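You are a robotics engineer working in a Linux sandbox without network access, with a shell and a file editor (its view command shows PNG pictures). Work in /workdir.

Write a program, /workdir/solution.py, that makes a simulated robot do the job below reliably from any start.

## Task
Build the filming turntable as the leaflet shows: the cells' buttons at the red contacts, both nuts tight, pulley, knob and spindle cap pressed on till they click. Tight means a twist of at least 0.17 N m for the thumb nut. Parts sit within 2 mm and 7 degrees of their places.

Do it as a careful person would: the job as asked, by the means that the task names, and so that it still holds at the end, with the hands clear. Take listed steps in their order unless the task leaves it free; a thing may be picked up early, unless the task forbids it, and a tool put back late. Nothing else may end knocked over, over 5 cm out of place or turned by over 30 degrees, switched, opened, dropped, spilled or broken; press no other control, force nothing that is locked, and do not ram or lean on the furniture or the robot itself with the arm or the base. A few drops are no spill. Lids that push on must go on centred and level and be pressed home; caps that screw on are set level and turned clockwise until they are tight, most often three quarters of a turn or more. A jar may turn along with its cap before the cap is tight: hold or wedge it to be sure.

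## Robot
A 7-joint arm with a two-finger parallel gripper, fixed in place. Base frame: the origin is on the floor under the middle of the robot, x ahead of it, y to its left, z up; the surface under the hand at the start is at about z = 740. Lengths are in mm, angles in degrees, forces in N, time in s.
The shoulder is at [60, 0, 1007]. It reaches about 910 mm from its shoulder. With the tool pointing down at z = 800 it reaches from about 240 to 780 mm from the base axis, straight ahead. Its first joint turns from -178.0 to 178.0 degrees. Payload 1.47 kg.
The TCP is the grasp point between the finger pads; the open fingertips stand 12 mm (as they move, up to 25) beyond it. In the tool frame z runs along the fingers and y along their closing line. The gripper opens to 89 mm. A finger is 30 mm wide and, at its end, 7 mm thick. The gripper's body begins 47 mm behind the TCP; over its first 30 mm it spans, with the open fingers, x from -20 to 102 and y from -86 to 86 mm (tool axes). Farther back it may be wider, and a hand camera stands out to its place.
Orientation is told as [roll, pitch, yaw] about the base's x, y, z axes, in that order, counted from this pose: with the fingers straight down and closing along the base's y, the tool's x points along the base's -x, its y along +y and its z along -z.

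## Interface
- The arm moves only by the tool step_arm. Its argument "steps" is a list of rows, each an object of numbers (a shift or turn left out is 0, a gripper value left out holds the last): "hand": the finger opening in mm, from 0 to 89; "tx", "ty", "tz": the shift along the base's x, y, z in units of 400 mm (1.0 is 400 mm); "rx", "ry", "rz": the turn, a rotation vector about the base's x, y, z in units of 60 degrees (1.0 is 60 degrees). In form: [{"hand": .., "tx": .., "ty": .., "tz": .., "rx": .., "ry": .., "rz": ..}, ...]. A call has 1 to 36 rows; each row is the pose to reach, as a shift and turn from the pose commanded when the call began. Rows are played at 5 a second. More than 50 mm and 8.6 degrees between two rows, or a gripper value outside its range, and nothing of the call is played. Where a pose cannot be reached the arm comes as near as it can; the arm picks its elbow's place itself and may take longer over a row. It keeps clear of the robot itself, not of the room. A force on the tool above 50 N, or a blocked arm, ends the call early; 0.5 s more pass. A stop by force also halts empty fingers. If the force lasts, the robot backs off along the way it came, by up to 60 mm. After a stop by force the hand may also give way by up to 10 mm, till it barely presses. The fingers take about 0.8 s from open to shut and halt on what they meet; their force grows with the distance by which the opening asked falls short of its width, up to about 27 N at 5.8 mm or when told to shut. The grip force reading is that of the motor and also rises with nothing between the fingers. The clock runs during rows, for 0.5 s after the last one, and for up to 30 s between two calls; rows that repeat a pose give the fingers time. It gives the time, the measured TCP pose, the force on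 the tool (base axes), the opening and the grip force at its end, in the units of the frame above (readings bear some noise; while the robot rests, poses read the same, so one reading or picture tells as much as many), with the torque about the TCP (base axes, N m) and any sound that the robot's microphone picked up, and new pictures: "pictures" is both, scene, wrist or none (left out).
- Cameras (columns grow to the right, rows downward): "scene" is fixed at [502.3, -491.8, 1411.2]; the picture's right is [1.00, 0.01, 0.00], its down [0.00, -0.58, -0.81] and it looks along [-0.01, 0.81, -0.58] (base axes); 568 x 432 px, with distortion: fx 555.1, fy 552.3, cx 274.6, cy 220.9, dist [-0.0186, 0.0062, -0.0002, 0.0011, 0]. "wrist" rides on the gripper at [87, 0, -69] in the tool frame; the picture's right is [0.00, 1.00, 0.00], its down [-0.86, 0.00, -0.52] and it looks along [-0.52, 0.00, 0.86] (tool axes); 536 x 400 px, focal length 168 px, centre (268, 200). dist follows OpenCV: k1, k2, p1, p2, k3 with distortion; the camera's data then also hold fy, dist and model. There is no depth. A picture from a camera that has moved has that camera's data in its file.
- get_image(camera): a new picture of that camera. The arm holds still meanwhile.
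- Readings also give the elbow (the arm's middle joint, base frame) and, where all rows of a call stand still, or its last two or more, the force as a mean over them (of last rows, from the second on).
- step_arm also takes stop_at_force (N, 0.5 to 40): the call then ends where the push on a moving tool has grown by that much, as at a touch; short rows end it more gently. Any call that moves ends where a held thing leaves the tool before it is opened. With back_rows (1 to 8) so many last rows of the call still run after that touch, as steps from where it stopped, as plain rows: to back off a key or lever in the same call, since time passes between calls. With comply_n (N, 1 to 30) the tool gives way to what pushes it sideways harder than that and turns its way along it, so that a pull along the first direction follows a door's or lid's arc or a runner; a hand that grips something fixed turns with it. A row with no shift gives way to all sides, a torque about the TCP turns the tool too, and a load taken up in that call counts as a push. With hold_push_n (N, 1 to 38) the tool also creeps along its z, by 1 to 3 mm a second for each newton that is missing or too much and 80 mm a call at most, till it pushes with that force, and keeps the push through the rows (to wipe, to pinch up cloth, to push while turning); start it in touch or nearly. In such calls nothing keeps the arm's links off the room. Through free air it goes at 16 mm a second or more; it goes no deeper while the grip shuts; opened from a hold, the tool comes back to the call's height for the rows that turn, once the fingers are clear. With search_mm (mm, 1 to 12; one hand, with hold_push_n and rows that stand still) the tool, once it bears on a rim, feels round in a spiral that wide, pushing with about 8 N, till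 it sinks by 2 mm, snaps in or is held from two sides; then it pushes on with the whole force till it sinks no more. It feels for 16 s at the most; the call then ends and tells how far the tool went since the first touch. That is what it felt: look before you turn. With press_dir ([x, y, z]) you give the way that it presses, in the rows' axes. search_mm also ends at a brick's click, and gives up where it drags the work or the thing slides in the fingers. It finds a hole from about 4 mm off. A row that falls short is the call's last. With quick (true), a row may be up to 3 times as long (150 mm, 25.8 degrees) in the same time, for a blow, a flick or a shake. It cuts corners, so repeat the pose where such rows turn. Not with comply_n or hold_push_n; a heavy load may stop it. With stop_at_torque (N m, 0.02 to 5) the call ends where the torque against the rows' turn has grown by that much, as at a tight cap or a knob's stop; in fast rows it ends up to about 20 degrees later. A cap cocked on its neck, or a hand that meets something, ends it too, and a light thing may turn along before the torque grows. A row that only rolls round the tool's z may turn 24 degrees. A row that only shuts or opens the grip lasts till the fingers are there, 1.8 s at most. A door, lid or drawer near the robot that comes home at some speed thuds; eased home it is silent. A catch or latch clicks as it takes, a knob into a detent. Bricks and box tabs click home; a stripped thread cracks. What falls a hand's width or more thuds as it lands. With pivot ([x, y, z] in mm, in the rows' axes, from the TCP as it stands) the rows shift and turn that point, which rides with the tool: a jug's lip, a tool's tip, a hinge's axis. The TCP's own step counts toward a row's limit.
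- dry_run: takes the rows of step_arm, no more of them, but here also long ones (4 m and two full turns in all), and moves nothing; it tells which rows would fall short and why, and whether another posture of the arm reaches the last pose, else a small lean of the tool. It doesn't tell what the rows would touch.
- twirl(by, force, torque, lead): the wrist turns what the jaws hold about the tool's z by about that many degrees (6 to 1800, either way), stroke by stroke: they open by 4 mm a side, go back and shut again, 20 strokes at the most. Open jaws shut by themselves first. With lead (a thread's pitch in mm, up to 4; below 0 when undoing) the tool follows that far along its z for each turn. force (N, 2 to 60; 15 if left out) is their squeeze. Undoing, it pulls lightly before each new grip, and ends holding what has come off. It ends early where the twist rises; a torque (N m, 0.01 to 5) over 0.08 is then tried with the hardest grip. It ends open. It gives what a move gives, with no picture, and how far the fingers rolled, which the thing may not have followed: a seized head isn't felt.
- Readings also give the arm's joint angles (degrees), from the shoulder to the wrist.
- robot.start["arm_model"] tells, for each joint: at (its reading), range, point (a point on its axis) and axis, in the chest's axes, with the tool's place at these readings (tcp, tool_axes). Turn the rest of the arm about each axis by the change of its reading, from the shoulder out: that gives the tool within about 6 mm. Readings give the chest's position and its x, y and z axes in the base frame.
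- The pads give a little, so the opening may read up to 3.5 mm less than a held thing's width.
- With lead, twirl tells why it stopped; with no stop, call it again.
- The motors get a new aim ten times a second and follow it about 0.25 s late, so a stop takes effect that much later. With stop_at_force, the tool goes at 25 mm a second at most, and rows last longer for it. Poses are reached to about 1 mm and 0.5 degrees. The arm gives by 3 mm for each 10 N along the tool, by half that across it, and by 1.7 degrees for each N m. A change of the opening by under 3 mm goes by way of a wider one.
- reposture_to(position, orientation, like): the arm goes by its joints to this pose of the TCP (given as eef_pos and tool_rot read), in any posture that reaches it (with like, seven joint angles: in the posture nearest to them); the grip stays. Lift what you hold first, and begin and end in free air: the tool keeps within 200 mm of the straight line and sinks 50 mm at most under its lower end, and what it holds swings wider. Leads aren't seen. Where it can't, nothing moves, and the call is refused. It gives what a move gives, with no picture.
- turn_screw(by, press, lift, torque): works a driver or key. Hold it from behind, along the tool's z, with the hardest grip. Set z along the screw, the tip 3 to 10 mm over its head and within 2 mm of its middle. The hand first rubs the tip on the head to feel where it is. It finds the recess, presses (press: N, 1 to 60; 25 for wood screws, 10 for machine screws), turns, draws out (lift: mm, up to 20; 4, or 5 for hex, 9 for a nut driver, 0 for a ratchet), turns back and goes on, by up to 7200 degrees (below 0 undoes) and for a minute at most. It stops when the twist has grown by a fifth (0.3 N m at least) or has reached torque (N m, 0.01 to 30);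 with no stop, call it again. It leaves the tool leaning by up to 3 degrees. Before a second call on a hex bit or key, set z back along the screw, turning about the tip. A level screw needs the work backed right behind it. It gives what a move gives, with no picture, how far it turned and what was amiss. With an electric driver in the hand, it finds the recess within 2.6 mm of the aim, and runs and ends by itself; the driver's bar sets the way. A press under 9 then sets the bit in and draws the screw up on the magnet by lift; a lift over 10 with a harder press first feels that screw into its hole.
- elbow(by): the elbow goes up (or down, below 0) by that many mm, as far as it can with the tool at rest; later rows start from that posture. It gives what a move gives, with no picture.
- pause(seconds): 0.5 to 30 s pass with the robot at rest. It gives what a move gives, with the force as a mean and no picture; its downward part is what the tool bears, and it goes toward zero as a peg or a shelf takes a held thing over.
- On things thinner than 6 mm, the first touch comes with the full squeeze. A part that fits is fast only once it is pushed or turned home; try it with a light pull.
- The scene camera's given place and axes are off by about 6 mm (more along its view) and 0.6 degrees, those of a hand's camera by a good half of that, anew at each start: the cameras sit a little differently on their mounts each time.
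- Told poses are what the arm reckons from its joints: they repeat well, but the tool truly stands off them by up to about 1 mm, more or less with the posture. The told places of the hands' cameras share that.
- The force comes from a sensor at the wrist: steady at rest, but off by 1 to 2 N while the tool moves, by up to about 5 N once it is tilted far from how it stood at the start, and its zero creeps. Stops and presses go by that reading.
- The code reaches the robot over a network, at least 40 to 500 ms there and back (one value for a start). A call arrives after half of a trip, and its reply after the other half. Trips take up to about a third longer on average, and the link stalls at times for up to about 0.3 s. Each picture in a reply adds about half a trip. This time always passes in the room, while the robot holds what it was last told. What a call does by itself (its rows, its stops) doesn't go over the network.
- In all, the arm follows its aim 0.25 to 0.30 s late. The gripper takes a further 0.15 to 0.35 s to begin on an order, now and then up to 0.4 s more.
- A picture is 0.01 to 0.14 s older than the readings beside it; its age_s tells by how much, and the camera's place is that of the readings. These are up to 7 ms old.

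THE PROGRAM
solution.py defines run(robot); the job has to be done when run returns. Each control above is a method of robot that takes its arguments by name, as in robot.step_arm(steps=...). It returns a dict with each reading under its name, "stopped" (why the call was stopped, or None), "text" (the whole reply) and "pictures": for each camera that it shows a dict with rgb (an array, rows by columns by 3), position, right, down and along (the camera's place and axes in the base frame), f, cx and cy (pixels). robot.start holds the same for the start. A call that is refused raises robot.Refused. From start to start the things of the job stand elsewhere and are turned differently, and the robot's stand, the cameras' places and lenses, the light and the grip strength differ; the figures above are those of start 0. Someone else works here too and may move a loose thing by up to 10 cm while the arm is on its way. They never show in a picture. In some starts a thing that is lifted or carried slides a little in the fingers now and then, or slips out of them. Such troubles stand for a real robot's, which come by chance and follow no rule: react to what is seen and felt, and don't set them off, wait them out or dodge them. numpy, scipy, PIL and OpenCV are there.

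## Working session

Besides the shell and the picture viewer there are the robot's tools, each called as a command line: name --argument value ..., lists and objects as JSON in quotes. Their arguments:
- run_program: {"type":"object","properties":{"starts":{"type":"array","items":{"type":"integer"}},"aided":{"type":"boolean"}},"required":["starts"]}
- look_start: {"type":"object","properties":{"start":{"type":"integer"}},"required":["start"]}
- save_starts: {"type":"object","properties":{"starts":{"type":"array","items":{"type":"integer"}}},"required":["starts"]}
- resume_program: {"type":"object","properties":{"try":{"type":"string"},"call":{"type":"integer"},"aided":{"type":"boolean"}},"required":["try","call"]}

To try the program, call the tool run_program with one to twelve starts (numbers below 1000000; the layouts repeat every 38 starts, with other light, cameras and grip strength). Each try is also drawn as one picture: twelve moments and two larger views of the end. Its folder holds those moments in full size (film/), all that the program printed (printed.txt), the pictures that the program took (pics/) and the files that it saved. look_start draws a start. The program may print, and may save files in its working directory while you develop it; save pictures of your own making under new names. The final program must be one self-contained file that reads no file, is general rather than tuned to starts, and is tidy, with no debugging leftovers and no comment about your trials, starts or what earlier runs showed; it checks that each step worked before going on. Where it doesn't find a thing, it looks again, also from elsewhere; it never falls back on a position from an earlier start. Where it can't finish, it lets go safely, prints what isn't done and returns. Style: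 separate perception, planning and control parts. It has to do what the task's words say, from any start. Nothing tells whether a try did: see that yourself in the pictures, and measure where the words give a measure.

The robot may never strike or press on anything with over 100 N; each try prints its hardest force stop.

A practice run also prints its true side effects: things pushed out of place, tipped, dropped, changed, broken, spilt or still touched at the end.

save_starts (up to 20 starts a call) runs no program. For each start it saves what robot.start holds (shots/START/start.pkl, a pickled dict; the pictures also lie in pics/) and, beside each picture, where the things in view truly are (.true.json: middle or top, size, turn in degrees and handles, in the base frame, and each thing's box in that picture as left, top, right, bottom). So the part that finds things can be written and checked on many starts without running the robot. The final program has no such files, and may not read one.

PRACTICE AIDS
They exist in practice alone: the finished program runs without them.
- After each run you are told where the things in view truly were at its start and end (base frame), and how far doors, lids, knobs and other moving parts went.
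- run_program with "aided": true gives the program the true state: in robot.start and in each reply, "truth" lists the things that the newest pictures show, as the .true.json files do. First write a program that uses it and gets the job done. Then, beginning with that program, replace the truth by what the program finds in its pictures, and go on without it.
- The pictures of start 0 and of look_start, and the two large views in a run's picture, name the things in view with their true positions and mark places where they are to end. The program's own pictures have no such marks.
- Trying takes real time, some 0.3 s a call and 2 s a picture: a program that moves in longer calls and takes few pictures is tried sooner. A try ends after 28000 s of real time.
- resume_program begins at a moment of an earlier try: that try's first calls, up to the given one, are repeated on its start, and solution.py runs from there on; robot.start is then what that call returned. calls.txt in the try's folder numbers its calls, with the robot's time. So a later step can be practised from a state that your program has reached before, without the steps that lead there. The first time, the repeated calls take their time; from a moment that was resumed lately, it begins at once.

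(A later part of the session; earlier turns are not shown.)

View /workdir/tmp/a.png

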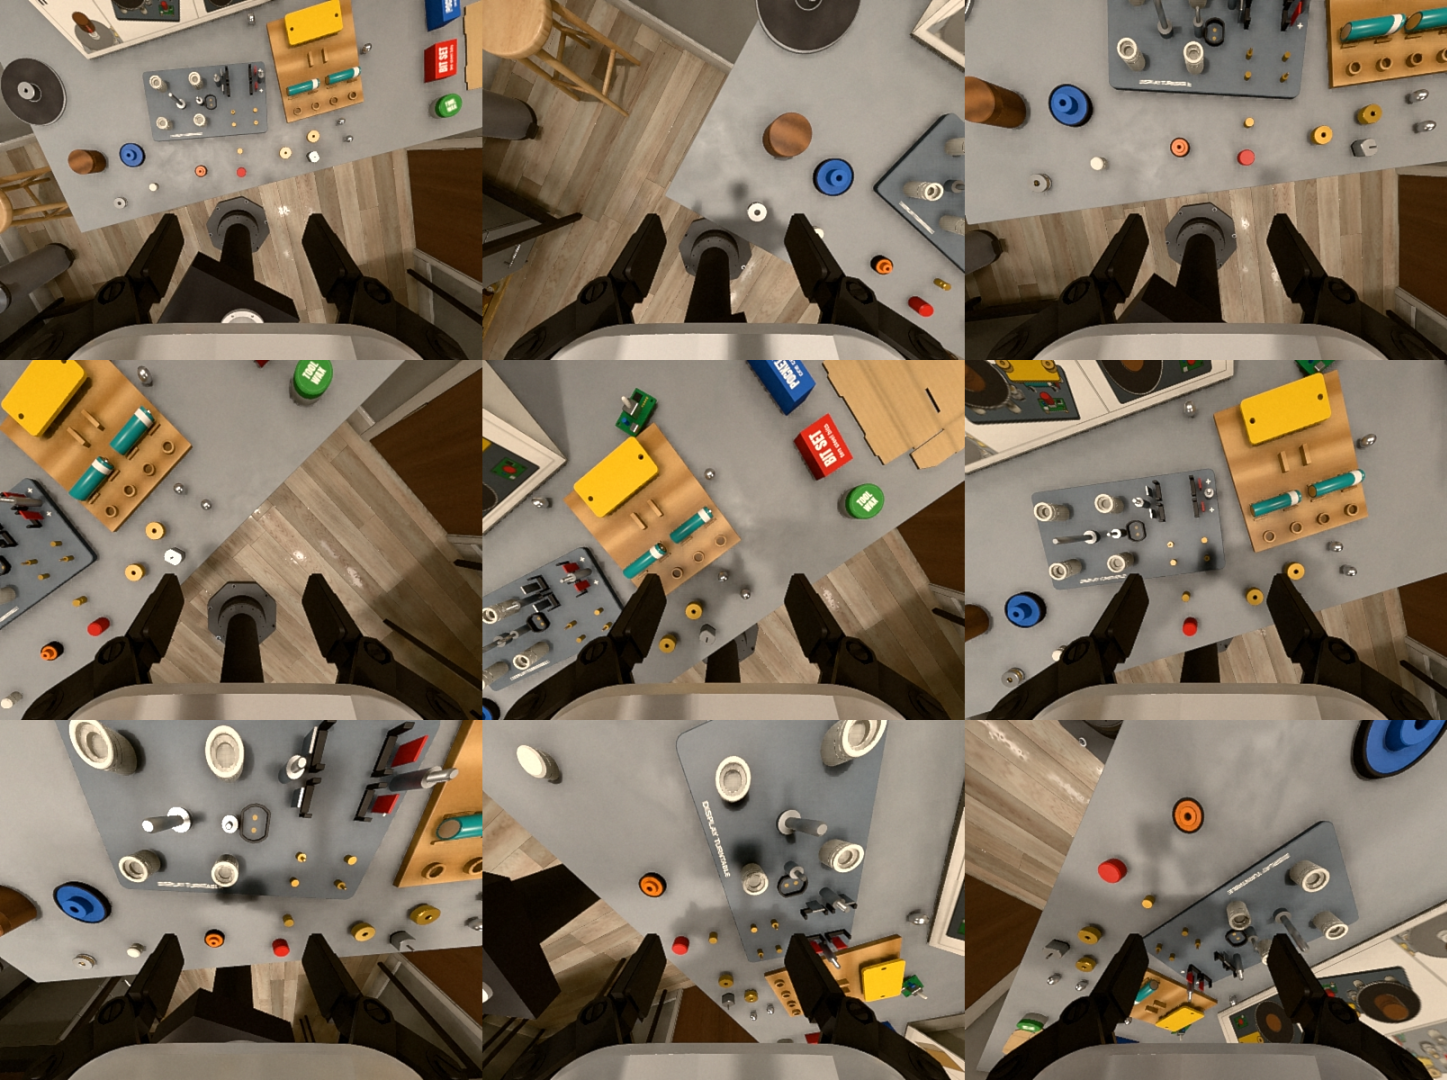

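run_program --starts '[6,9,10,11,15,21,22,24,29,30,35,37]' --aided true

```text
start 6: the program ran to its end; ended at 45 s after 18 calls; force stops 0; side effects: none; picture: runs/008_start6/film.png
truly, at the start (base frame, mm): turntable base middle [378.0, 449.0, 773.0], turned -46.0 degrees; small motor middle [571.0, 33.0, 752.0], turned -80.0 degrees; idler wheel middle [127.0, 519.0, 747.0], turned 145.0 degrees; thrust bearing middle [255.0, 405.0, 744.0], turned -119.0 degrees; drive wheel middle [61.0, 442.0, 748.0], turned -13.0 degrees; steel ball middle [125.0, 380.0, 748.0], turned 143.0 degrees; steel ball middle [394.0, 227.0, 748.0], turned 53.0 degrees; steel ball middle [664.0, 286.0, 748.0], turned 32.0 degrees; steel ball middle [479.0, 114.0, 748.0], turned 0.0 degrees; cell cover middle [596.0, 285.0, 759.0], turned -45.0 degrees; control board middle [503.0, 307.0, 759.0], turned 70.0 degrees; turntable platter middle [224.0, 605.0, 747.0], turned -43.0 degrees; walnut riser middle [78.0, 637.0, 757.0], turned 139.0 degrees; drive pulley middle [387.0, 291.0, 746.0], turned 81.0 degrees; teal cell middle [490.0, 238.0, 757.0], turned -45.0 degrees; teal cell middle [549.0, 179.0, 757.0], turned -45.0 degrees
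truly, at the end (base frame, mm): turntable base middle [378.0, 449.0, 773.0], turned -46.0 degrees; small motor middle [571.0, 33.0, 752.0], turned -80.0 degrees; idler wheel middle [127.0, 519.0, 747.0], turned 145.0 degrees; thrust bearing middle [255.0, 405.0, 744.0], turned -119.0 degrees; drive wheel middle [61.0, 442.0, 748.0], turned -13.0 degrees; steel ball middle [125.0, 380.0, 748.0], turned 143.0 degrees; steel ball middle [394.0, 227.0, 748.0], turned 53.0 degrees; steel ball middle [479.0, 114.0, 748.0], turned 0.0 degrees; cell cover middle [596.0, 285.0, 759.0], turned -45.0 degrees; control board middle [503.0, 307.0, 759.0], turned 70.0 degrees; turntable platter middle [224.0, 605.0, 747.0], turned -43.0 degrees; walnut riser middle [78.0, 637.0, 757.0], turned 139.0 degrees; drive pulley middle [387.0, 291.0, 746.0], turned 81.0 degrees; teal cell middle [490.0, 238.0, 757.0], turned -45.0 degrees; teal cell middle [549.0, 179.0, 757.0], turned -45.0 degrees; thumb nut middle [265.0, 229.0, 746.0], turned 144.0 degrees

start 9: the program ran to its end; ended at 45 s after 18 calls; force stops 0; side effects: none; picture: runs/008_start9/film.png
truly, at the start (base frame, mm): turntable base middle [537.0, 485.0, 773.0], turned -48.0 degrees; small motor middle [444.0, 302.0, 752.0], turned -49.0 degrees; idler wheel middle [487.0, 255.0, 747.0], turned 86.0 degrees; thrust bearing middle [389.0, 359.0, 744.0], turned 150.0 degrees; drive wheel middle [267.0, 502.0, 748.0], turned -108.0 degrees; steel ball middle [782.0, 206.0, 756.0], turned -124.0 degrees; steel ball middle [744.0, 92.0, 748.0], turned 30.0 degrees; steel ball middle [719.0, 433.0, 748.0], turned 175.0 degrees; steel ball middle [580.0, 283.0, 748.0], turned -147.0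 degrees; cell cover middle [781.0, 300.0, 759.0], turned -44.0 degrees; control board middle [832.0, 241.0, 759.0], turned 52.0 degrees; turntable platter middle [392.0, 749.0, 747.0], turned 145.0 degrees; walnut riser middle [328.0, 585.0, 757.0], turned 73.0 degrees; drive pulley middle [455.0, 378.0, 746.0], turned -161.0 degrees; teal cell middle [675.0, 251.0, 757.0], turned -44.0 degrees; teal cell middle [736.0, 193.0, 757.0], turned -44.0 degrees
truly, at the end (base frame, mm): turntable base middle [537.0, 485.0, 773.0], turned -48.0 degrees; small motor middle [444.0, 302.0, 752.0], turned -49.0 degrees; idler wheel middle [487.0, 255.0, 747.0], turned 86.0 degrees; thrust bearing middle [389.0, 359.0, 744.0], turned 150.0 degrees; drive wheel middle [267.0, 502.0, 748.0], turned -108.0 degrees; steel ball middle [782.0, 206.0, 756.0], turned -124.0 degrees; steel ball middle [744.0, 92.0, 748.0], turned 30.0 degrees; steel ball middle [719.0, 433.0, 748.0], turned 175.0 degrees; steel ball middle [580.0, 283.0, 748.0], turned -147.0 degrees; cell cover middle [781.0, 300.0, 759.0], turned -44.0 degrees; control board middle [832.0, 241.0, 759.0], turned 52.0 degrees; turntable platter middle [392.0, 749.0, 747.0], turned 145.0 degrees; walnut riser middle [328.0, 585.0, 757.0], turned 73.0 degrees; drive pulley middle [455.0, 378.0, 746.0], turned -161.0 degrees; teal cell middle [675.0, 251.0, 757.0], turned -44.0 degrees; teal cell middle [736.0, 193.0, 757.0], turned -44.0 degrees

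start 10: the program ran to its end; ended at 46 s after 18 calls; force stops 0; side effects: none; picture: runs/008_start10/film.png
truly, at the start (base frame, mm): turntable base middle [590.0, -219.0, 773.0], turned -94.0 degrees; small motor middle [474.0, -273.0, 752.0], turned 140.0 degrees; idler wheel middle [459.0, 44.0, 747.0], turned 74.0 degrees; thrust bearing middle [377.0, -371.0, 744.0], turned 1.0 degrees; drive wheel middle [433.0, 111.0, 748.0], turned -10.0 degrees; steel ball middle [457.0, -123.0, 748.0], turned 80.0 degrees; steel ball middle [432.0, -158.0, 748.0], turned 11.0 degrees; steel ball middle [619.0, -567.0, 748.0], turned -26.0 degrees; steel ball middle [421.0, -589.0, 748.0], turned 10.0 degrees; cell cover middle [623.0, -470.0, 759.0], turned -90.0 degrees; control board middle [708.0, -521.0, 751.0], turned 52.0 degrees; turntable platter middle [573.0, 6.0, 747.0], turned -92.0 degrees; walnut riser middle [711.0, 109.0, 757.0], turned 148.0 degrees; drive pulley middle [456.0, -195.0, 746.0], turned -1.0 degrees; teal cell middle [515.0, -428.0, 757.0], turned -90.0 degrees; teal cell middle [515.0, -512.0, 757.0], turned -90.0 degrees
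truly, at the end (base frame, mm): turntable base middle [590.0, -219.0, 773.0], turned -94.0 degrees; small motor middle [474.0, -273.0, 752.0], turned 140.0 degrees; idler wheel middle [459.0, 44.0, 747.0], turned 74.0 degrees; thrust bearing middle [377.0, -371.0, 744.0], turned 1.0 degrees; drive wheel middle [433.0, 111.0, 748.0], turned -10.0 degrees; steel ball middle [457.0, -123.0, 748.0], turned 80.0 degrees; steel ball middle [432.0, -158.0, 748.0], turned 11.0 degrees; steel ball middle [619.0, -567.0, 748.0], turned -26.0 degrees; steel ball middle [421.0, -589.0, 748.0], turned 10.0 degrees; cell cover middle [623.0, -470.0, 759.0], turned -90.0 degrees; control board middle [708.0, -521.0, 751.0], turned 52.0 degrees; turntable platter middle [573.0, 6.0, 747.0], turned -92.0 degrees; walnut riser middle [711.0, 109.0, 757.0], turned 148.0 degrees; drive pulley middle [456.0, -195.0, 746.0], turned -1.0 degrees; teal cell middle [515.0, -428.0, 757.0], turned -90.0 degrees; teal cell middle [515.0, -512.0, 757.0], turned -90.0 degrees

start 11: the program ran to its end; ended at 46 s after 18 calls; force stops 0; side effects: none; picture: runs/008_start11/film.png
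truly, at the start (base frame, mm): turntable base middle [436.0, 501.0, 773.0], turned -41.0 degrees; small motor middle [375.0, 327.0, 752.0], turned -174.0 degrees; idler wheel middle [240.0, 454.0, 747.0], turned 116.0 degrees; thrust bearing middle [135.0, 532.0, 744.0], turned -109.0 degrees; drive wheel middle [214.0, 554.0, 748.0], turned 115.0 degrees; steel ball middle [662.0, 127.0, 748.0], turned -19.0 degrees; steel ball middle [460.0, 192.0, 748.0], turned 96.0 degrees; steel ball middle [758.0, 349.0, 748.0], turned -26.0 degrees; steel ball middle [571.0, 145.0, 748.0], turned -35.0 degrees; cell cover middle [668.0, 338.0, 759.0], turned -42.0 degrees; control board middle [496.0, 254.0, 757.0], turned -43.0 degrees; turntable platter middle [279.0, 675.0, 747.0], turned -45.0 degrees; walnut riser middle [112.0, 617.0, 757.0], turned 139.0 degrees; drive pulley middle [277.0, 406.0, 746.0], turned -8.0 degrees; teal cell middle [564.0, 287.0, 757.0], turned -42.0 degrees; teal cell middle [626.0, 230.0, 757.0], turned -42.0 degrees
truly, at the end (base frame, mm): turntable base middle [436.0, 501.0, 773.0], turned -41.0 degrees; small motor middle [375.0, 327.0, 752.0], turned -174.0 degrees; idler wheel middle [240.0, 454.0, 747.0], turned 116.0 degrees; thrust bearing middle [135.0, 532.0, 744.0], turned -109.0 degrees; drive wheel middle [214.0, 554.0, 748.0], turned 115.0 degrees; steel ball middle [662.0, 127.0, 748.0], turned -19.0 degrees; steel ball middle [460.0, 192.0, 748.0], turned 96.0 degrees; steel ball middle [758.0, 349.0, 748.0], turned -26.0 degrees; steel ball middle [571.0, 145.0, 748.0], turned -35.0 degrees; cell cover middle [668.0, 338.0, 759.0], turned -42.0 degrees; control board middle [496.0, 254.0, 757.0], turned -43.0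 degrees; turntable platter middle [279.0, 675.0, 747.0], turned -45.0 degrees; walnut riser middle [112.0, 617.0, 757.0], turned 139.0 degrees; drive pulley middle [277.0, 406.0, 746.0], turned -8.0 degrees; teal cell middle [564.0, 287.0, 757.0], turned -42.0 degrees; teal cell middle [626.0, 230.0, 757.0], turned -42.0 degrees

start 15: the program ran to its end; ended at 47 s after 18 calls; force stops 0; side effects: none; picture: runs/008_start15/film.png
truly, at the start (base frame, mm): turntable base middle [338.0, 487.0, 773.0], turned -45.0 degrees; small motor middle [329.0, 337.0, 752.0], turned 4.0 degrees; idler wheel middle [234.0, 337.0, 747.0], turned 110.0 degrees; thrust bearing middle [25.0, 452.0, 744.0], turned -106.0 degrees; drive wheel middle [89.0, 536.0, 748.0], turned -72.0 degrees; steel ball middle [438.0, 131.0, 748.0], turned 35.0 degrees; steel ball middle [279.0, 292.0, 761.0], turned -80.0 degrees; steel ball middle [470.0, 102.0, 748.0], turned -96.0 degrees; steel ball middle [423.0, 241.0, 756.0], turned -137.0 degrees; cell cover middle [539.0, 343.0, 759.0], turned -33.0 degrees; control board middle [591.0, 140.0, 751.0], turned -19.0 degrees; turntable platter middle [174.0, 668.0, 747.0], turned -40.0 degrees; walnut riser middle [20.0, 618.0, 757.0], turned 91.0 degrees; drive pulley middle [181.0, 460.0, 746.0], turned 124.0 degrees; teal cell middle [445.0, 275.0, 757.0], turned -33.0 degrees; teal cell middle [515.0, 230.0, 757.0], turned -33.0 degrees
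truly, at the end (base frame, mm): turntable base middle [338.0, 487.0, 773.0], turned -45.0 degrees; small motor middle [329.0, 337.0, 752.0], turned 4.0 degrees; idler wheel middle [234.0, 337.0, 747.0], turned 110.0 degrees; thrust bearing middle [25.0, 452.0, 744.0], turned -106.0 degrees; drive wheel middle [89.0, 536.0, 748.0], turned -72.0 degrees; steel ball middle [438.0, 131.0, 748.0], turned 35.0 degrees; steel ball middle [279.0, 292.0, 761.0], turned -80.0 degrees; steel ball middle [470.0, 102.0, 748.0], turned -96.0 degrees; steel ball middle [423.0, 241.0, 756.0], turned -137.0 degrees; cell cover middle [539.0, 343.0, 759.0], turned -33.0 degrees; control board middle [591.0, 140.0, 751.0], turned -19.0 degrees; turntable platter middle [174.0, 668.0, 747.0], turned -40.0 degrees; walnut riser middle [20.0, 618.0, 757.0], turned 91.0 degrees; drive pulley middle [181.0, 460.0, 746.0], turned 124.0 degrees; teal cell middle [445.0, 275.0, 757.0], turned -33.0 degrees; teal cell middle [515.0, 230.0, 757.0], turned -33.0 degrees

start 21: the program ran to its end; ended at 47 s after 18 calls; force stops 0; side effects: none; picture: runs/008_start21/film.png
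truly, at the start (base frame, mm): turntable base middle [449.0, 527.0, 773.0], turned 136.0 degrees; small motor middle [556.0, 588.0, 752.0], turned 0.0 degrees; idler wheel middle [219.0, 592.0, 747.0], turned 61.0 degrees; thrust bearing middle [260.0, 566.0, 744.0], turned -48.0 degrees; drive wheel middle [194.0, 778.0, 748.0], turned 92.0 degrees; steel ball middle [564.0, 148.0, 748.0], turned -52.0 degrees; steel ball middle [697.0, 245.0, 748.0], turned -171.0 degrees; steel ball middle [664.0, 177.0, 748.0], turned -80.0 degrees; steel ball middle [499.0, 293.0, 748.0], turned 41.0 degrees; cell cover middle [702.0, 394.0, 759.0], turned -47.0 degrees; control board middle [588.0, 216.0, 751.0], turned -93.0 degrees; turntable platter middle [315.0, 711.0, 747.0], turned -45.0 degrees; walnut riser middle [135.0, 632.0, 757.0], turned 171.0 degrees; drive pulley middle [384.0, 424.0, 746.0], turned 165.0 degrees; teal cell middle [594.0, 351.0, 757.0], turned -47.0 degrees; teal cell middle [651.0, 289.0, 757.0], turned -47.0 degrees
truly, at the end (base frame, mm): turntable base middle [449.0, 527.0, 773.0], turned 136.0 degrees; small motor middle [556.0, 588.0, 752.0], turned 0.0 degrees; idler wheel middle [219.0, 592.0, 747.0], turned 61.0 degrees; thrust bearing middle [260.0, 566.0, 744.0], turned -48.0 degrees; drive wheel middle [194.0, 778.0, 748.0], turned 92.0 degrees; steel ball middle [564.0, 148.0, 748.0], turned -52.0 degrees; steel ball middle [697.0, 245.0, 748.0], turned -171.0 degrees; steel ball middle [664.0, 177.0, 748.0], turned -80.0 degrees; steel ball middle [499.0, 293.0, 748.0], turned 41.0 degrees; cell cover middle [702.0, 394.0, 759.0], turned -47.0 degrees; control board middle [588.0, 216.0, 751.0], turned -93.0 degrees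; turntable platter middle [315.0, 711.0, 747.0], turned -45.0 degrees; walnut riser middle [135.0, 632.0, 757.0], turned 171.0 degrees; drive pulley middle [384.0, 424.0, 746.0], turned 165.0 degrees; teal cell middle [594.0, 351.0, 757.0], turned -47.0 degrees; teal cell middle [651.0, 289.0, 757.0], turned -47.0 degrees

start 22: the program ran to its end; ended at 45 s after 18 calls; force stops 0; side effects: none; picture: runs/008_start22/film.png
truly, at the start (base frame, mm): turntable base middle [411.0, 483.0, 773.0], turned -47.0 degrees; small motor middle [241.0, 369.0, 752.0], turned 150.0 degrees; idler wheel middle [128.0, 694.0, 747.0], turned 32.0 degrees; thrust bearing middle [215.0, 510.0, 744.0], turned -119.0 degrees; drive wheel middle [137.0, 530.0, 748.0], turned -56.0 degrees; steel ball middle [530.0, 90.0, 748.0], turned 4.0 degrees; steel ball middle [603.0, 415.0, 748.0], turned -147.0 degrees; steel ball middle [325.0, 393.0, 748.0], turned -119.0 degrees; steel ball middle [390.0, 338.0, 748.0], turned -50.0 degrees; cell cover middle [654.0, 305.0, 759.0], turned -41.0 degrees; control board middle [446.0, 179.0, 761.0], turned -61.0 degrees; turntable platter middle [253.0, 665.0, 747.0], turned -49.0 degrees; walnut riser middle [102.0, 617.0, 757.0], turned -127.0 degrees; drive pulley middle [305.0, 447.0, 746.0], turned 156.0 degrees; teal cell middle [551.0, 252.0, 757.0], turned -41.0 degrees; teal cell middle [614.0, 196.0, 757.0], turned -41.0 degrees
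truly, at the end (base frame, mm): turntable base middle [411.0, 483.0, 773.0], turned -47.0 degrees; small motor middle [241.0, 369.0, 752.0], turned 150.0 degrees; idler wheel middle [128.0, 694.0, 747.0], turned 32.0 degrees; thrust bearing middle [215.0, 510.0, 744.0], turned -119.0 degrees; drive wheel middle [137.0, 530.0, 748.0], turned -56.0 degrees; steel ball middle [530.0, 90.0, 748.0], turned 4.0 degrees; steel ball middle [603.0, 415.0, 748.0], turned -147.0 degrees; steel ball middle [325.0, 393.0, 748.0], turned -119.0 degrees; steel ball middle [390.0, 338.0, 748.0], turned -50.0 degrees; cell cover middle [654.0, 305.0, 759.0], turned -41.0 degrees; control board middle [446.0, 179.0, 761.0], turned -61.0 degrees; turntable platter middle [253.0, 665.0, 747.0], turned -49.0 degrees; walnut riser middle [102.0, 617.0, 757.0], turned -127.0 degrees; drive pulley middle [305.0, 447.0, 746.0], turned 156.0 degrees; teal cell middle [551.0, 252.0, 757.0], turned -41.0 degrees; teal cell middle [614.0, 196.0, 757.0], turned -41.0 degrees

start 24: the program ran to its end; ended at 50 s after 18 calls; force stops 0; side effects: none; picture: runs/008_start24/film.png
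truly, at the start (base frame, mm): turntable base middle [496.0, 327.0, 773.0], turned -48.0 degrees; small motor middle [425.0, 229.0, 752.0], turned -107.0 degrees; idler wheel middle [139.0, 486.0, 747.0], turned 162.0 degrees; thrust bearing middle [237.0, 315.0, 744.0], turned 63.0 degrees; drive wheel middle [222.0, 412.0, 748.0], turned -97.0 degrees; steel ball middle [447.0, 151.0, 748.0], turned -142.0 degrees; steel ball middle [496.0, 24.0, 748.0], turned -127.0 degrees; steel ball middle [378.0, 119.0, 748.0], turned 48.0 degrees; steel ball middle [684.0, -26.0, 748.0], turned -142.0 degrees; cell cover middle [712.0, 162.0, 759.0], turned -44.0 degrees; control board middle [453.0, 67.0, 759.0], turned -61.0 degrees; turntable platter middle [317.0, 498.0, 747.0], turned -44.0 degrees; walnut riser middle [193.0, 539.0, 757.0], turned -37.0 degrees; drive pulley middle [385.0, 195.0, 746.0], turned 150.0 degrees; teal cell middle [606.0, 114.0, 757.0], turned -44.0 degrees; teal cell middle [666.0, 55.0, 757.0], turned -44.0 degrees
truly, at the end (base frame, mm): turntable base middle [496.0, 327.0, 773.0], turned -48.0 degrees; small motor middle [425.0, 229.0, 752.0], turned -107.0 degrees; idler wheel middle [139.0, 486.0, 747.0], turned 162.0 degrees; thrust bearing middle [237.0, 315.0, 744.0], turned 63.0 degrees; drive wheel middle [222.0, 412.0, 748.0], turned -97.0 degrees; steel ball middle [447.0, 151.0, 748.0], turned -142.0 degrees; steel ball middle [496.0, 24.0, 748.0], turned -127.0 degrees; steel ball middle [378.0, 119.0, 748.0], turned 48.0 degrees; steel ball middle [684.0, -26.0, 748.0], turned -142.0 degrees; cell cover middle [712.0, 162.0, 759.0], turned -44.0 degrees; control board middle [453.0, 67.0, 759.0], turned -61.0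 degrees; turntable platter middle [317.0, 498.0, 747.0], turned -44.0 degrees; walnut riser middle [193.0, 539.0, 757.0], turned -37.0 degrees; drive pulley middle [385.0, 195.0, 746.0], turned 150.0 degrees; teal cell middle [606.0, 114.0, 757.0], turned -44.0 degrees; teal cell middle [666.0, 55.0, 757.0], turned -44.0 degrees

start 29: the program ran to its end; ended at 51 s after 18 calls; force stops 0; side effects: none; picture: runs/008_start29/film.png
truly, at the start (base frame, mm): turntable base middle [512.0, 447.0, 773.0], turned 123.0 degrees; small motor middle [582.0, 119.0, 752.0], turned 114.0 degrees; idler wheel middle [339.0, 580.0, 747.0], turned -32.0 degrees; thrust bearing middle [356.0, 385.0, 744.0], turned 58.0 degrees; drive wheel middle [246.0, 464.0, 748.0], turned 88.0 degrees; steel ball middle [309.0, 433.0, 748.0], turned 108.0 degrees; steel ball middle [721.0, 87.0, 748.0], turned -43.0 degrees; steel ball middle [559.0, 165.0, 748.0], turned -99.0 degrees; steel ball middle [794.0, 323.0, 748.0], turned 145.0 degrees; cell cover middle [711.0, 293.0, 759.0], turned -45.0 degrees; control board middle [464.0, 234.0, 757.0], turned 40.0 degrees; turntable platter middle [372.0, 713.0, 747.0], turned -142.0 degrees; walnut riser middle [246.0, 621.0, 757.0], turned -123.0 degrees; drive pulley middle [430.0, 336.0, 746.0], turned -77.0 degrees; teal cell middle [605.0, 246.0, 757.0], turned -45.0 degrees; teal cell middle [664.0, 187.0, 757.0], turned -45.0 degrees
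truly, at the end (base frame, mm): turntable base middle [512.0, 447.0, 773.0], turned 123.0 degrees; small motor middle [582.0, 119.0, 752.0], turned 114.0 degrees; idler wheel middle [339.0, 580.0, 747.0], turned -32.0 degrees; thrust bearing middle [356.0, 385.0, 744.0], turned 58.0 degrees; drive wheel middle [246.0, 464.0, 748.0], turned 88.0 degrees; steel ball middle [309.0, 433.0, 748.0], turned 108.0 degrees; steel ball middle [721.0, 87.0, 748.0], turned -43.0 degrees; steel ball middle [559.0, 165.0, 748.0], turned -99.0 degrees; steel ball middle [794.0, 323.0, 748.0], turned 145.0 degrees; cell cover middle [711.0, 293.0, 759.0], turned -45.0 degrees; control board middle [464.0, 234.0, 757.0], turned 40.0 degrees; turntable platter middle [372.0, 713.0, 747.0], turned -142.0 degrees; walnut riser middle [246.0, 621.0, 757.0], turned -123.0 degrees; drive pulley middle [430.0, 336.0, 746.0], turned -77.0 degrees; teal cell middle [605.0, 246.0, 757.0], turned -45.0 degrees; teal cell middle [664.0, 187.0, 757.0], turned -45.0 degrees

start 30: the program ran to its end; ended at 45 s after 18 calls; force stops 0; side effects: none; picture: runs/008_start30/film.png
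truly, at the start (base frame, mm): turntable base middle [604.0, 432.0, 773.0], turned -42.0 degrees; small motor middle [389.0, 379.0, 752.0], turned 100.0 degrees; idler wheel middle [302.0, 629.0, 747.0], turned -161.0 degrees; thrust bearing middle [481.0, 337.0, 744.0], turned -134.0 degrees; drive wheel middle [264.0, 496.0, 748.0], turned -142.0 degrees; steel ball middle [338.0, 353.0, 748.0], turned -132.0 degrees; steel ball middle [610.0, 226.0, 748.0], turned 138.0 degrees; steel ball middle [444.0, 284.0, 748.0], turned 54.0 degrees; steel ball middle [520.0, 354.0, 748.0], turned 63.0 degrees; cell cover middle [833.0, 273.0, 759.0], turned -46.0 degrees; control board middle [558.0, 266.0, 751.0], turned 17.0 degrees; turntable platter middle [451.0, 602.0, 747.0], turned -53.0 degrees; walnut riser middle [238.0, 590.0, 757.0], turned -13.0 degrees; drive pulley middle [419.0, 316.0, 746.0], turned -170.0 degrees; teal cell middle [726.0, 228.0, 757.0], turned -46.0 degrees; teal cell middle [784.0, 168.0, 757.0], turned -46.0 degrees
truly, at the end (base frame, mm): turntable base middle [604.0, 432.0, 773.0], turned -42.0 degrees; small motor middle [389.0, 379.0, 752.0], turned 100.0 degrees; idler wheel middle [302.0, 629.0, 747.0], turned -161.0 degrees; thrust bearing middle [481.0, 337.0, 744.0], turned -134.0 degrees; drive wheel middle [264.0, 496.0, 748.0], turned -142.0 degrees; steel ball middle [338.0, 353.0, 748.0], turned -132.0 degrees; steel ball middle [610.0, 226.0, 748.0], turned 138.0 degrees; steel ball middle [444.0, 284.0, 748.0], turned 54.0 degrees; steel ball middle [520.0, 354.0, 748.0], turned 63.0 degrees; cell cover middle [833.0, 273.0, 759.0], turned -46.0 degrees; control board middle [558.0, 266.0, 751.0], turned 17.0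 degrees; turntable platter middle [451.0, 602.0, 747.0], turned -53.0 degrees; walnut riser middle [238.0, 590.0, 757.0], turned -13.0 degrees; drive pulley middle [419.0, 316.0, 746.0], turned -170.0 degrees; teal cell middle [726.0, 228.0, 757.0], turned -46.0 degrees; teal cell middle [784.0, 168.0, 757.0], turned -46.0 degrees

start 35: the program ran to its end; ended at 47 s after 18 calls; force stops 0; side effects: none; picture: runs/008_start35/film.png
truly, at the start (base frame, mm): turntable base middle [529.0, 492.0, 773.0], turned -49.0 degrees; small motor middle [378.0, 387.0, 752.0], turned -7.0 degrees; idler wheel middle [221.0, 612.0, 747.0], turned -48.0 degrees; thrust bearing middle [158.0, 626.0, 744.0], turned -81.0 degrees; drive wheel middle [276.0, 570.0, 748.0], turned 26.0 degrees; steel ball middle [533.0, 223.0, 748.0], turned 151.0 degrees; steel ball middle [710.0, 277.0, 756.0], turned 150.0 degrees; steel ball middle [490.0, 381.0, 748.0], turned -52.0 degrees; steel ball middle [657.0, 332.0, 756.0], turned -105.0 degrees; cell cover middle [738.0, 356.0, 759.0], turned -45.0 degrees; control board middle [530.0, 189.0, 751.0], turned 140.0 degrees; turntable platter middle [373.0, 651.0, 747.0], turned -42.0 degrees; walnut riser middle [304.0, 761.0, 757.0], turned -31.0 degrees; drive pulley middle [436.0, 373.0, 746.0], turned 80.0 degrees; teal cell middle [631.0, 309.0, 757.0], turned -45.0 degrees; teal cell middle [691.0, 249.0, 757.0], turned -45.0 degrees
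truly, at the end (base frame, mm): turntable base middle [529.0, 492.0, 773.0], turned -49.0 degrees; small motor middle [378.0, 387.0, 752.0], turned -7.0 degrees; idler wheel middle [221.0, 612.0, 747.0], turned -48.0 degrees; thrust bearing middle [158.0, 626.0, 744.0], turned -81.0 degrees; drive wheel middle [276.0, 570.0, 748.0], turned 26.0 degrees; steel ball middle [533.0, 223.0, 748.0], turned 151.0 degrees; steel ball middle [710.0, 277.0, 756.0], turned 150.0 degrees; steel ball middle [490.0, 381.0, 748.0], turned -52.0 degrees; steel ball middle [657.0, 332.0, 756.0], turned -105.0 degrees; cell cover middle [738.0, 356.0, 759.0], turned -45.0 degrees; control board middle [530.0, 189.0, 751.0], turned 140.0 degrees; turntable platter middle [373.0, 651.0, 747.0], turned -42.0 degrees; walnut riser middle [304.0, 761.0, 757.0], turned -31.0 degrees; drive pulley middle [436.0, 373.0, 746.0], turned 80.0 degrees; teal cell middle [631.0, 309.0, 757.0], turned -45.0 degrees; teal cell middle [691.0, 249.0, 757.0], turned -45.0 degrees

start 37: the program ran to its end; ended at 47 s after 18 calls; force stops 0; side effects: none; picture: runs/008_start37/film.png
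truly, at the start (base frame, mm): turntable base middle [527.0, 464.0, 773.0], turned -45.0 degrees; small motor middle [445.0, 315.0, 752.0], turned -153.0 degrees; idler wheel middle [339.0, 322.0, 747.0], turned -110.0 degrees; thrust bearing middle [223.0, 643.0, 744.0], turned -113.0 degrees; drive wheel middle [130.0, 525.0, 748.0], turned 60.0 degrees; steel ball middle [684.0, 56.0, 748.0], turned 41.0 degrees; steel ball middle [531.0, 199.0, 761.0], turned 170.0 degrees; steel ball middle [637.0, 66.0, 748.0], turned 17.0 degrees; steel ball middle [735.0, 225.0, 756.0], turned -41.0 degrees; cell cover middle [724.0, 307.0, 759.0], turned -43.0 degrees; control board middle [765.0, 96.0, 751.0], turned 12.0 degrees; turntable platter middle [311.0, 582.0, 747.0], turned -45.0 degrees; walnut riser middle [225.0, 484.0, 757.0], turned -57.0 degrees; drive pulley middle [387.0, 343.0, 746.0], turned 160.0 degrees; teal cell middle [620.0, 257.0, 757.0], turned -43.0 degrees; teal cell middle [681.0, 200.0, 757.0], turned -43.0 degrees
truly, at the end (base frame, mm): turntable base middle [527.0, 464.0, 773.0], turned -45.0 degrees; small motor middle [445.0, 315.0, 752.0], turned -153.0 degrees; idler wheel middle [339.0, 322.0, 747.0], turned -110.0 degrees; thrust bearing middle [223.0, 643.0, 744.0], turned -113.0 degrees; drive wheel middle [130.0, 525.0, 748.0], turned 60.0 degrees; steel ball middle [684.0, 56.0, 748.0], turned 41.0 degrees; steel ball middle [531.0, 199.0, 761.0], turned 170.0 degrees; steel ball middle [637.0, 66.0, 748.0], turned 17.0 degrees; steel ball middle [735.0, 225.0, 756.0], turned -41.0 degrees; cell cover middle [724.0, 307.0, 759.0], turned -43.0 degrees; control board middle [765.0, 96.0, 751.0], turned 12.0 degrees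; turntable platter middle [311.0, 582.0, 747.0], turned -45.0 degrees; walnut riser middle [225.0, 484.0, 757.0], turned -57.0 degrees; drive pulley middle [387.0, 343.0, 746.0], turned 160.0 degrees; teal cell middle [620.0, 257.0, 757.0], turned -43.0 degrees; teal cell middle [681.0, 200.0, 757.0], turned -43.0 degrees
```

```bash
cd /workdir; ls; ls src tmp runs; cat src/a_head.py
```

```text
ba.py
ctl0.py
geo.py
pics
runs
shots
solution.py
src
start0
tmp
runs:
003_start0
004_start24
005_start24
006_start24
007_start0
007_start1
007_start8
008_start10
008_start11
008_start15
008_start21
008_start22
008_start24
008_start29
008_start30
008_start35
008_start37
008_start6
008_start9

src:
a_head.py
d_reach.py
f_arm.py

tmp:
a.png
b.png
b1.py
b2.py
b3.py
c1.py
cal24.pkl
collect_tail.py
crop.py
f1.py
leaf.py
m0.png
m12.png
m18.png
m6.png
par.pkl
"""Builds the filming turntable from its kit, in the leaflet's order.

The file has five parts: the drawings of the kit and of the hand, perception (edge models matched to the hand
camera's pictures), planning (grips, reach, clearance, paths), control (moves, touches, presses) and the job.
Lengths are in mm, angles in degrees, forces in N; poses are 4 x 4 matrices.
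"""
import itertools
from dataclasses import dataclass, field

import cv2
import numpy as np
from scipy import ndimage
from scipy.optimize import least_squares
from scipy.spatial.transform import Rotation


class Trouble(Exception):
    """A step did not work out; the message says what was seen or felt."""


# ======================================================================================================================
# Geometry
# ======================================================================================================================

X, Y, Z = np.eye(3)


def frame(rotation=None, position=(0, 0, 0)):
    pose = np.eye(4)
    pose[:3, 3] = position
    if rotation is not None:
        pose[:3, :3] = rotation
    return pose


def shift(x=0.0, y=0.0, z=0.0):
    return frame(None, (x, y, z))


def turn(vector):
    """The pose that turns about the origin by a rotation vector in degrees."""
    return frame(Rotation.from_rotvec(np.asarray(vector, float), degrees=True).as_matrix())


def upright(x, y, z, yaw=0.0):
    return shift(x, y, z) @ turn(Z * yaw)


def moved(pose, by):
    return frame(pose[:3, :3], pose[:3, 3] + by)


def apply(pose, points):
    return np.asarray(points, float) @ pose[:3, :3].T + pose[:3, 3]


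def inverse(pose):
    return frame(pose[:3, :3].T, -pose[:3, :3].T @ pose[:3, 3])


def turn_between(start, end):
    return Rotation.from_matrix(end[:3, :3] @ start[:3, :3].T).as_rotvec(degrees=True)


def norm(vector):
    return np.linalg.norm(vector, axis=-1)


def unit(vector):
    return vector / np.maximum(norm(vector), 1e-9)[..., None]


def wrap(angle):
    return (angle + 180.0) % 360.0 - 180.0


def heading(vector):
    return np.degrees(np.arctan2(vector[..., 1], vector[..., 0]))


def direction(angle):
    angle = np.radians(angle)
    return np.stack([np.cos(angle), np.sin(angle), np.zeros_like(angle)], -1)


def yaw_of(pose):
    return heading(pose[:3, 0])


def tilt_of(pose):
    """How far the pose's z axis is from plumb, up or down."""
    return np.degrees(np.arccos(np.clip(np.abs(pose[..., 2, 2]), 0, 1)))


def apart(a, b):
    """The level distance between two poses."""
    return norm(a[:2, 3] - b[:2, 3])
```

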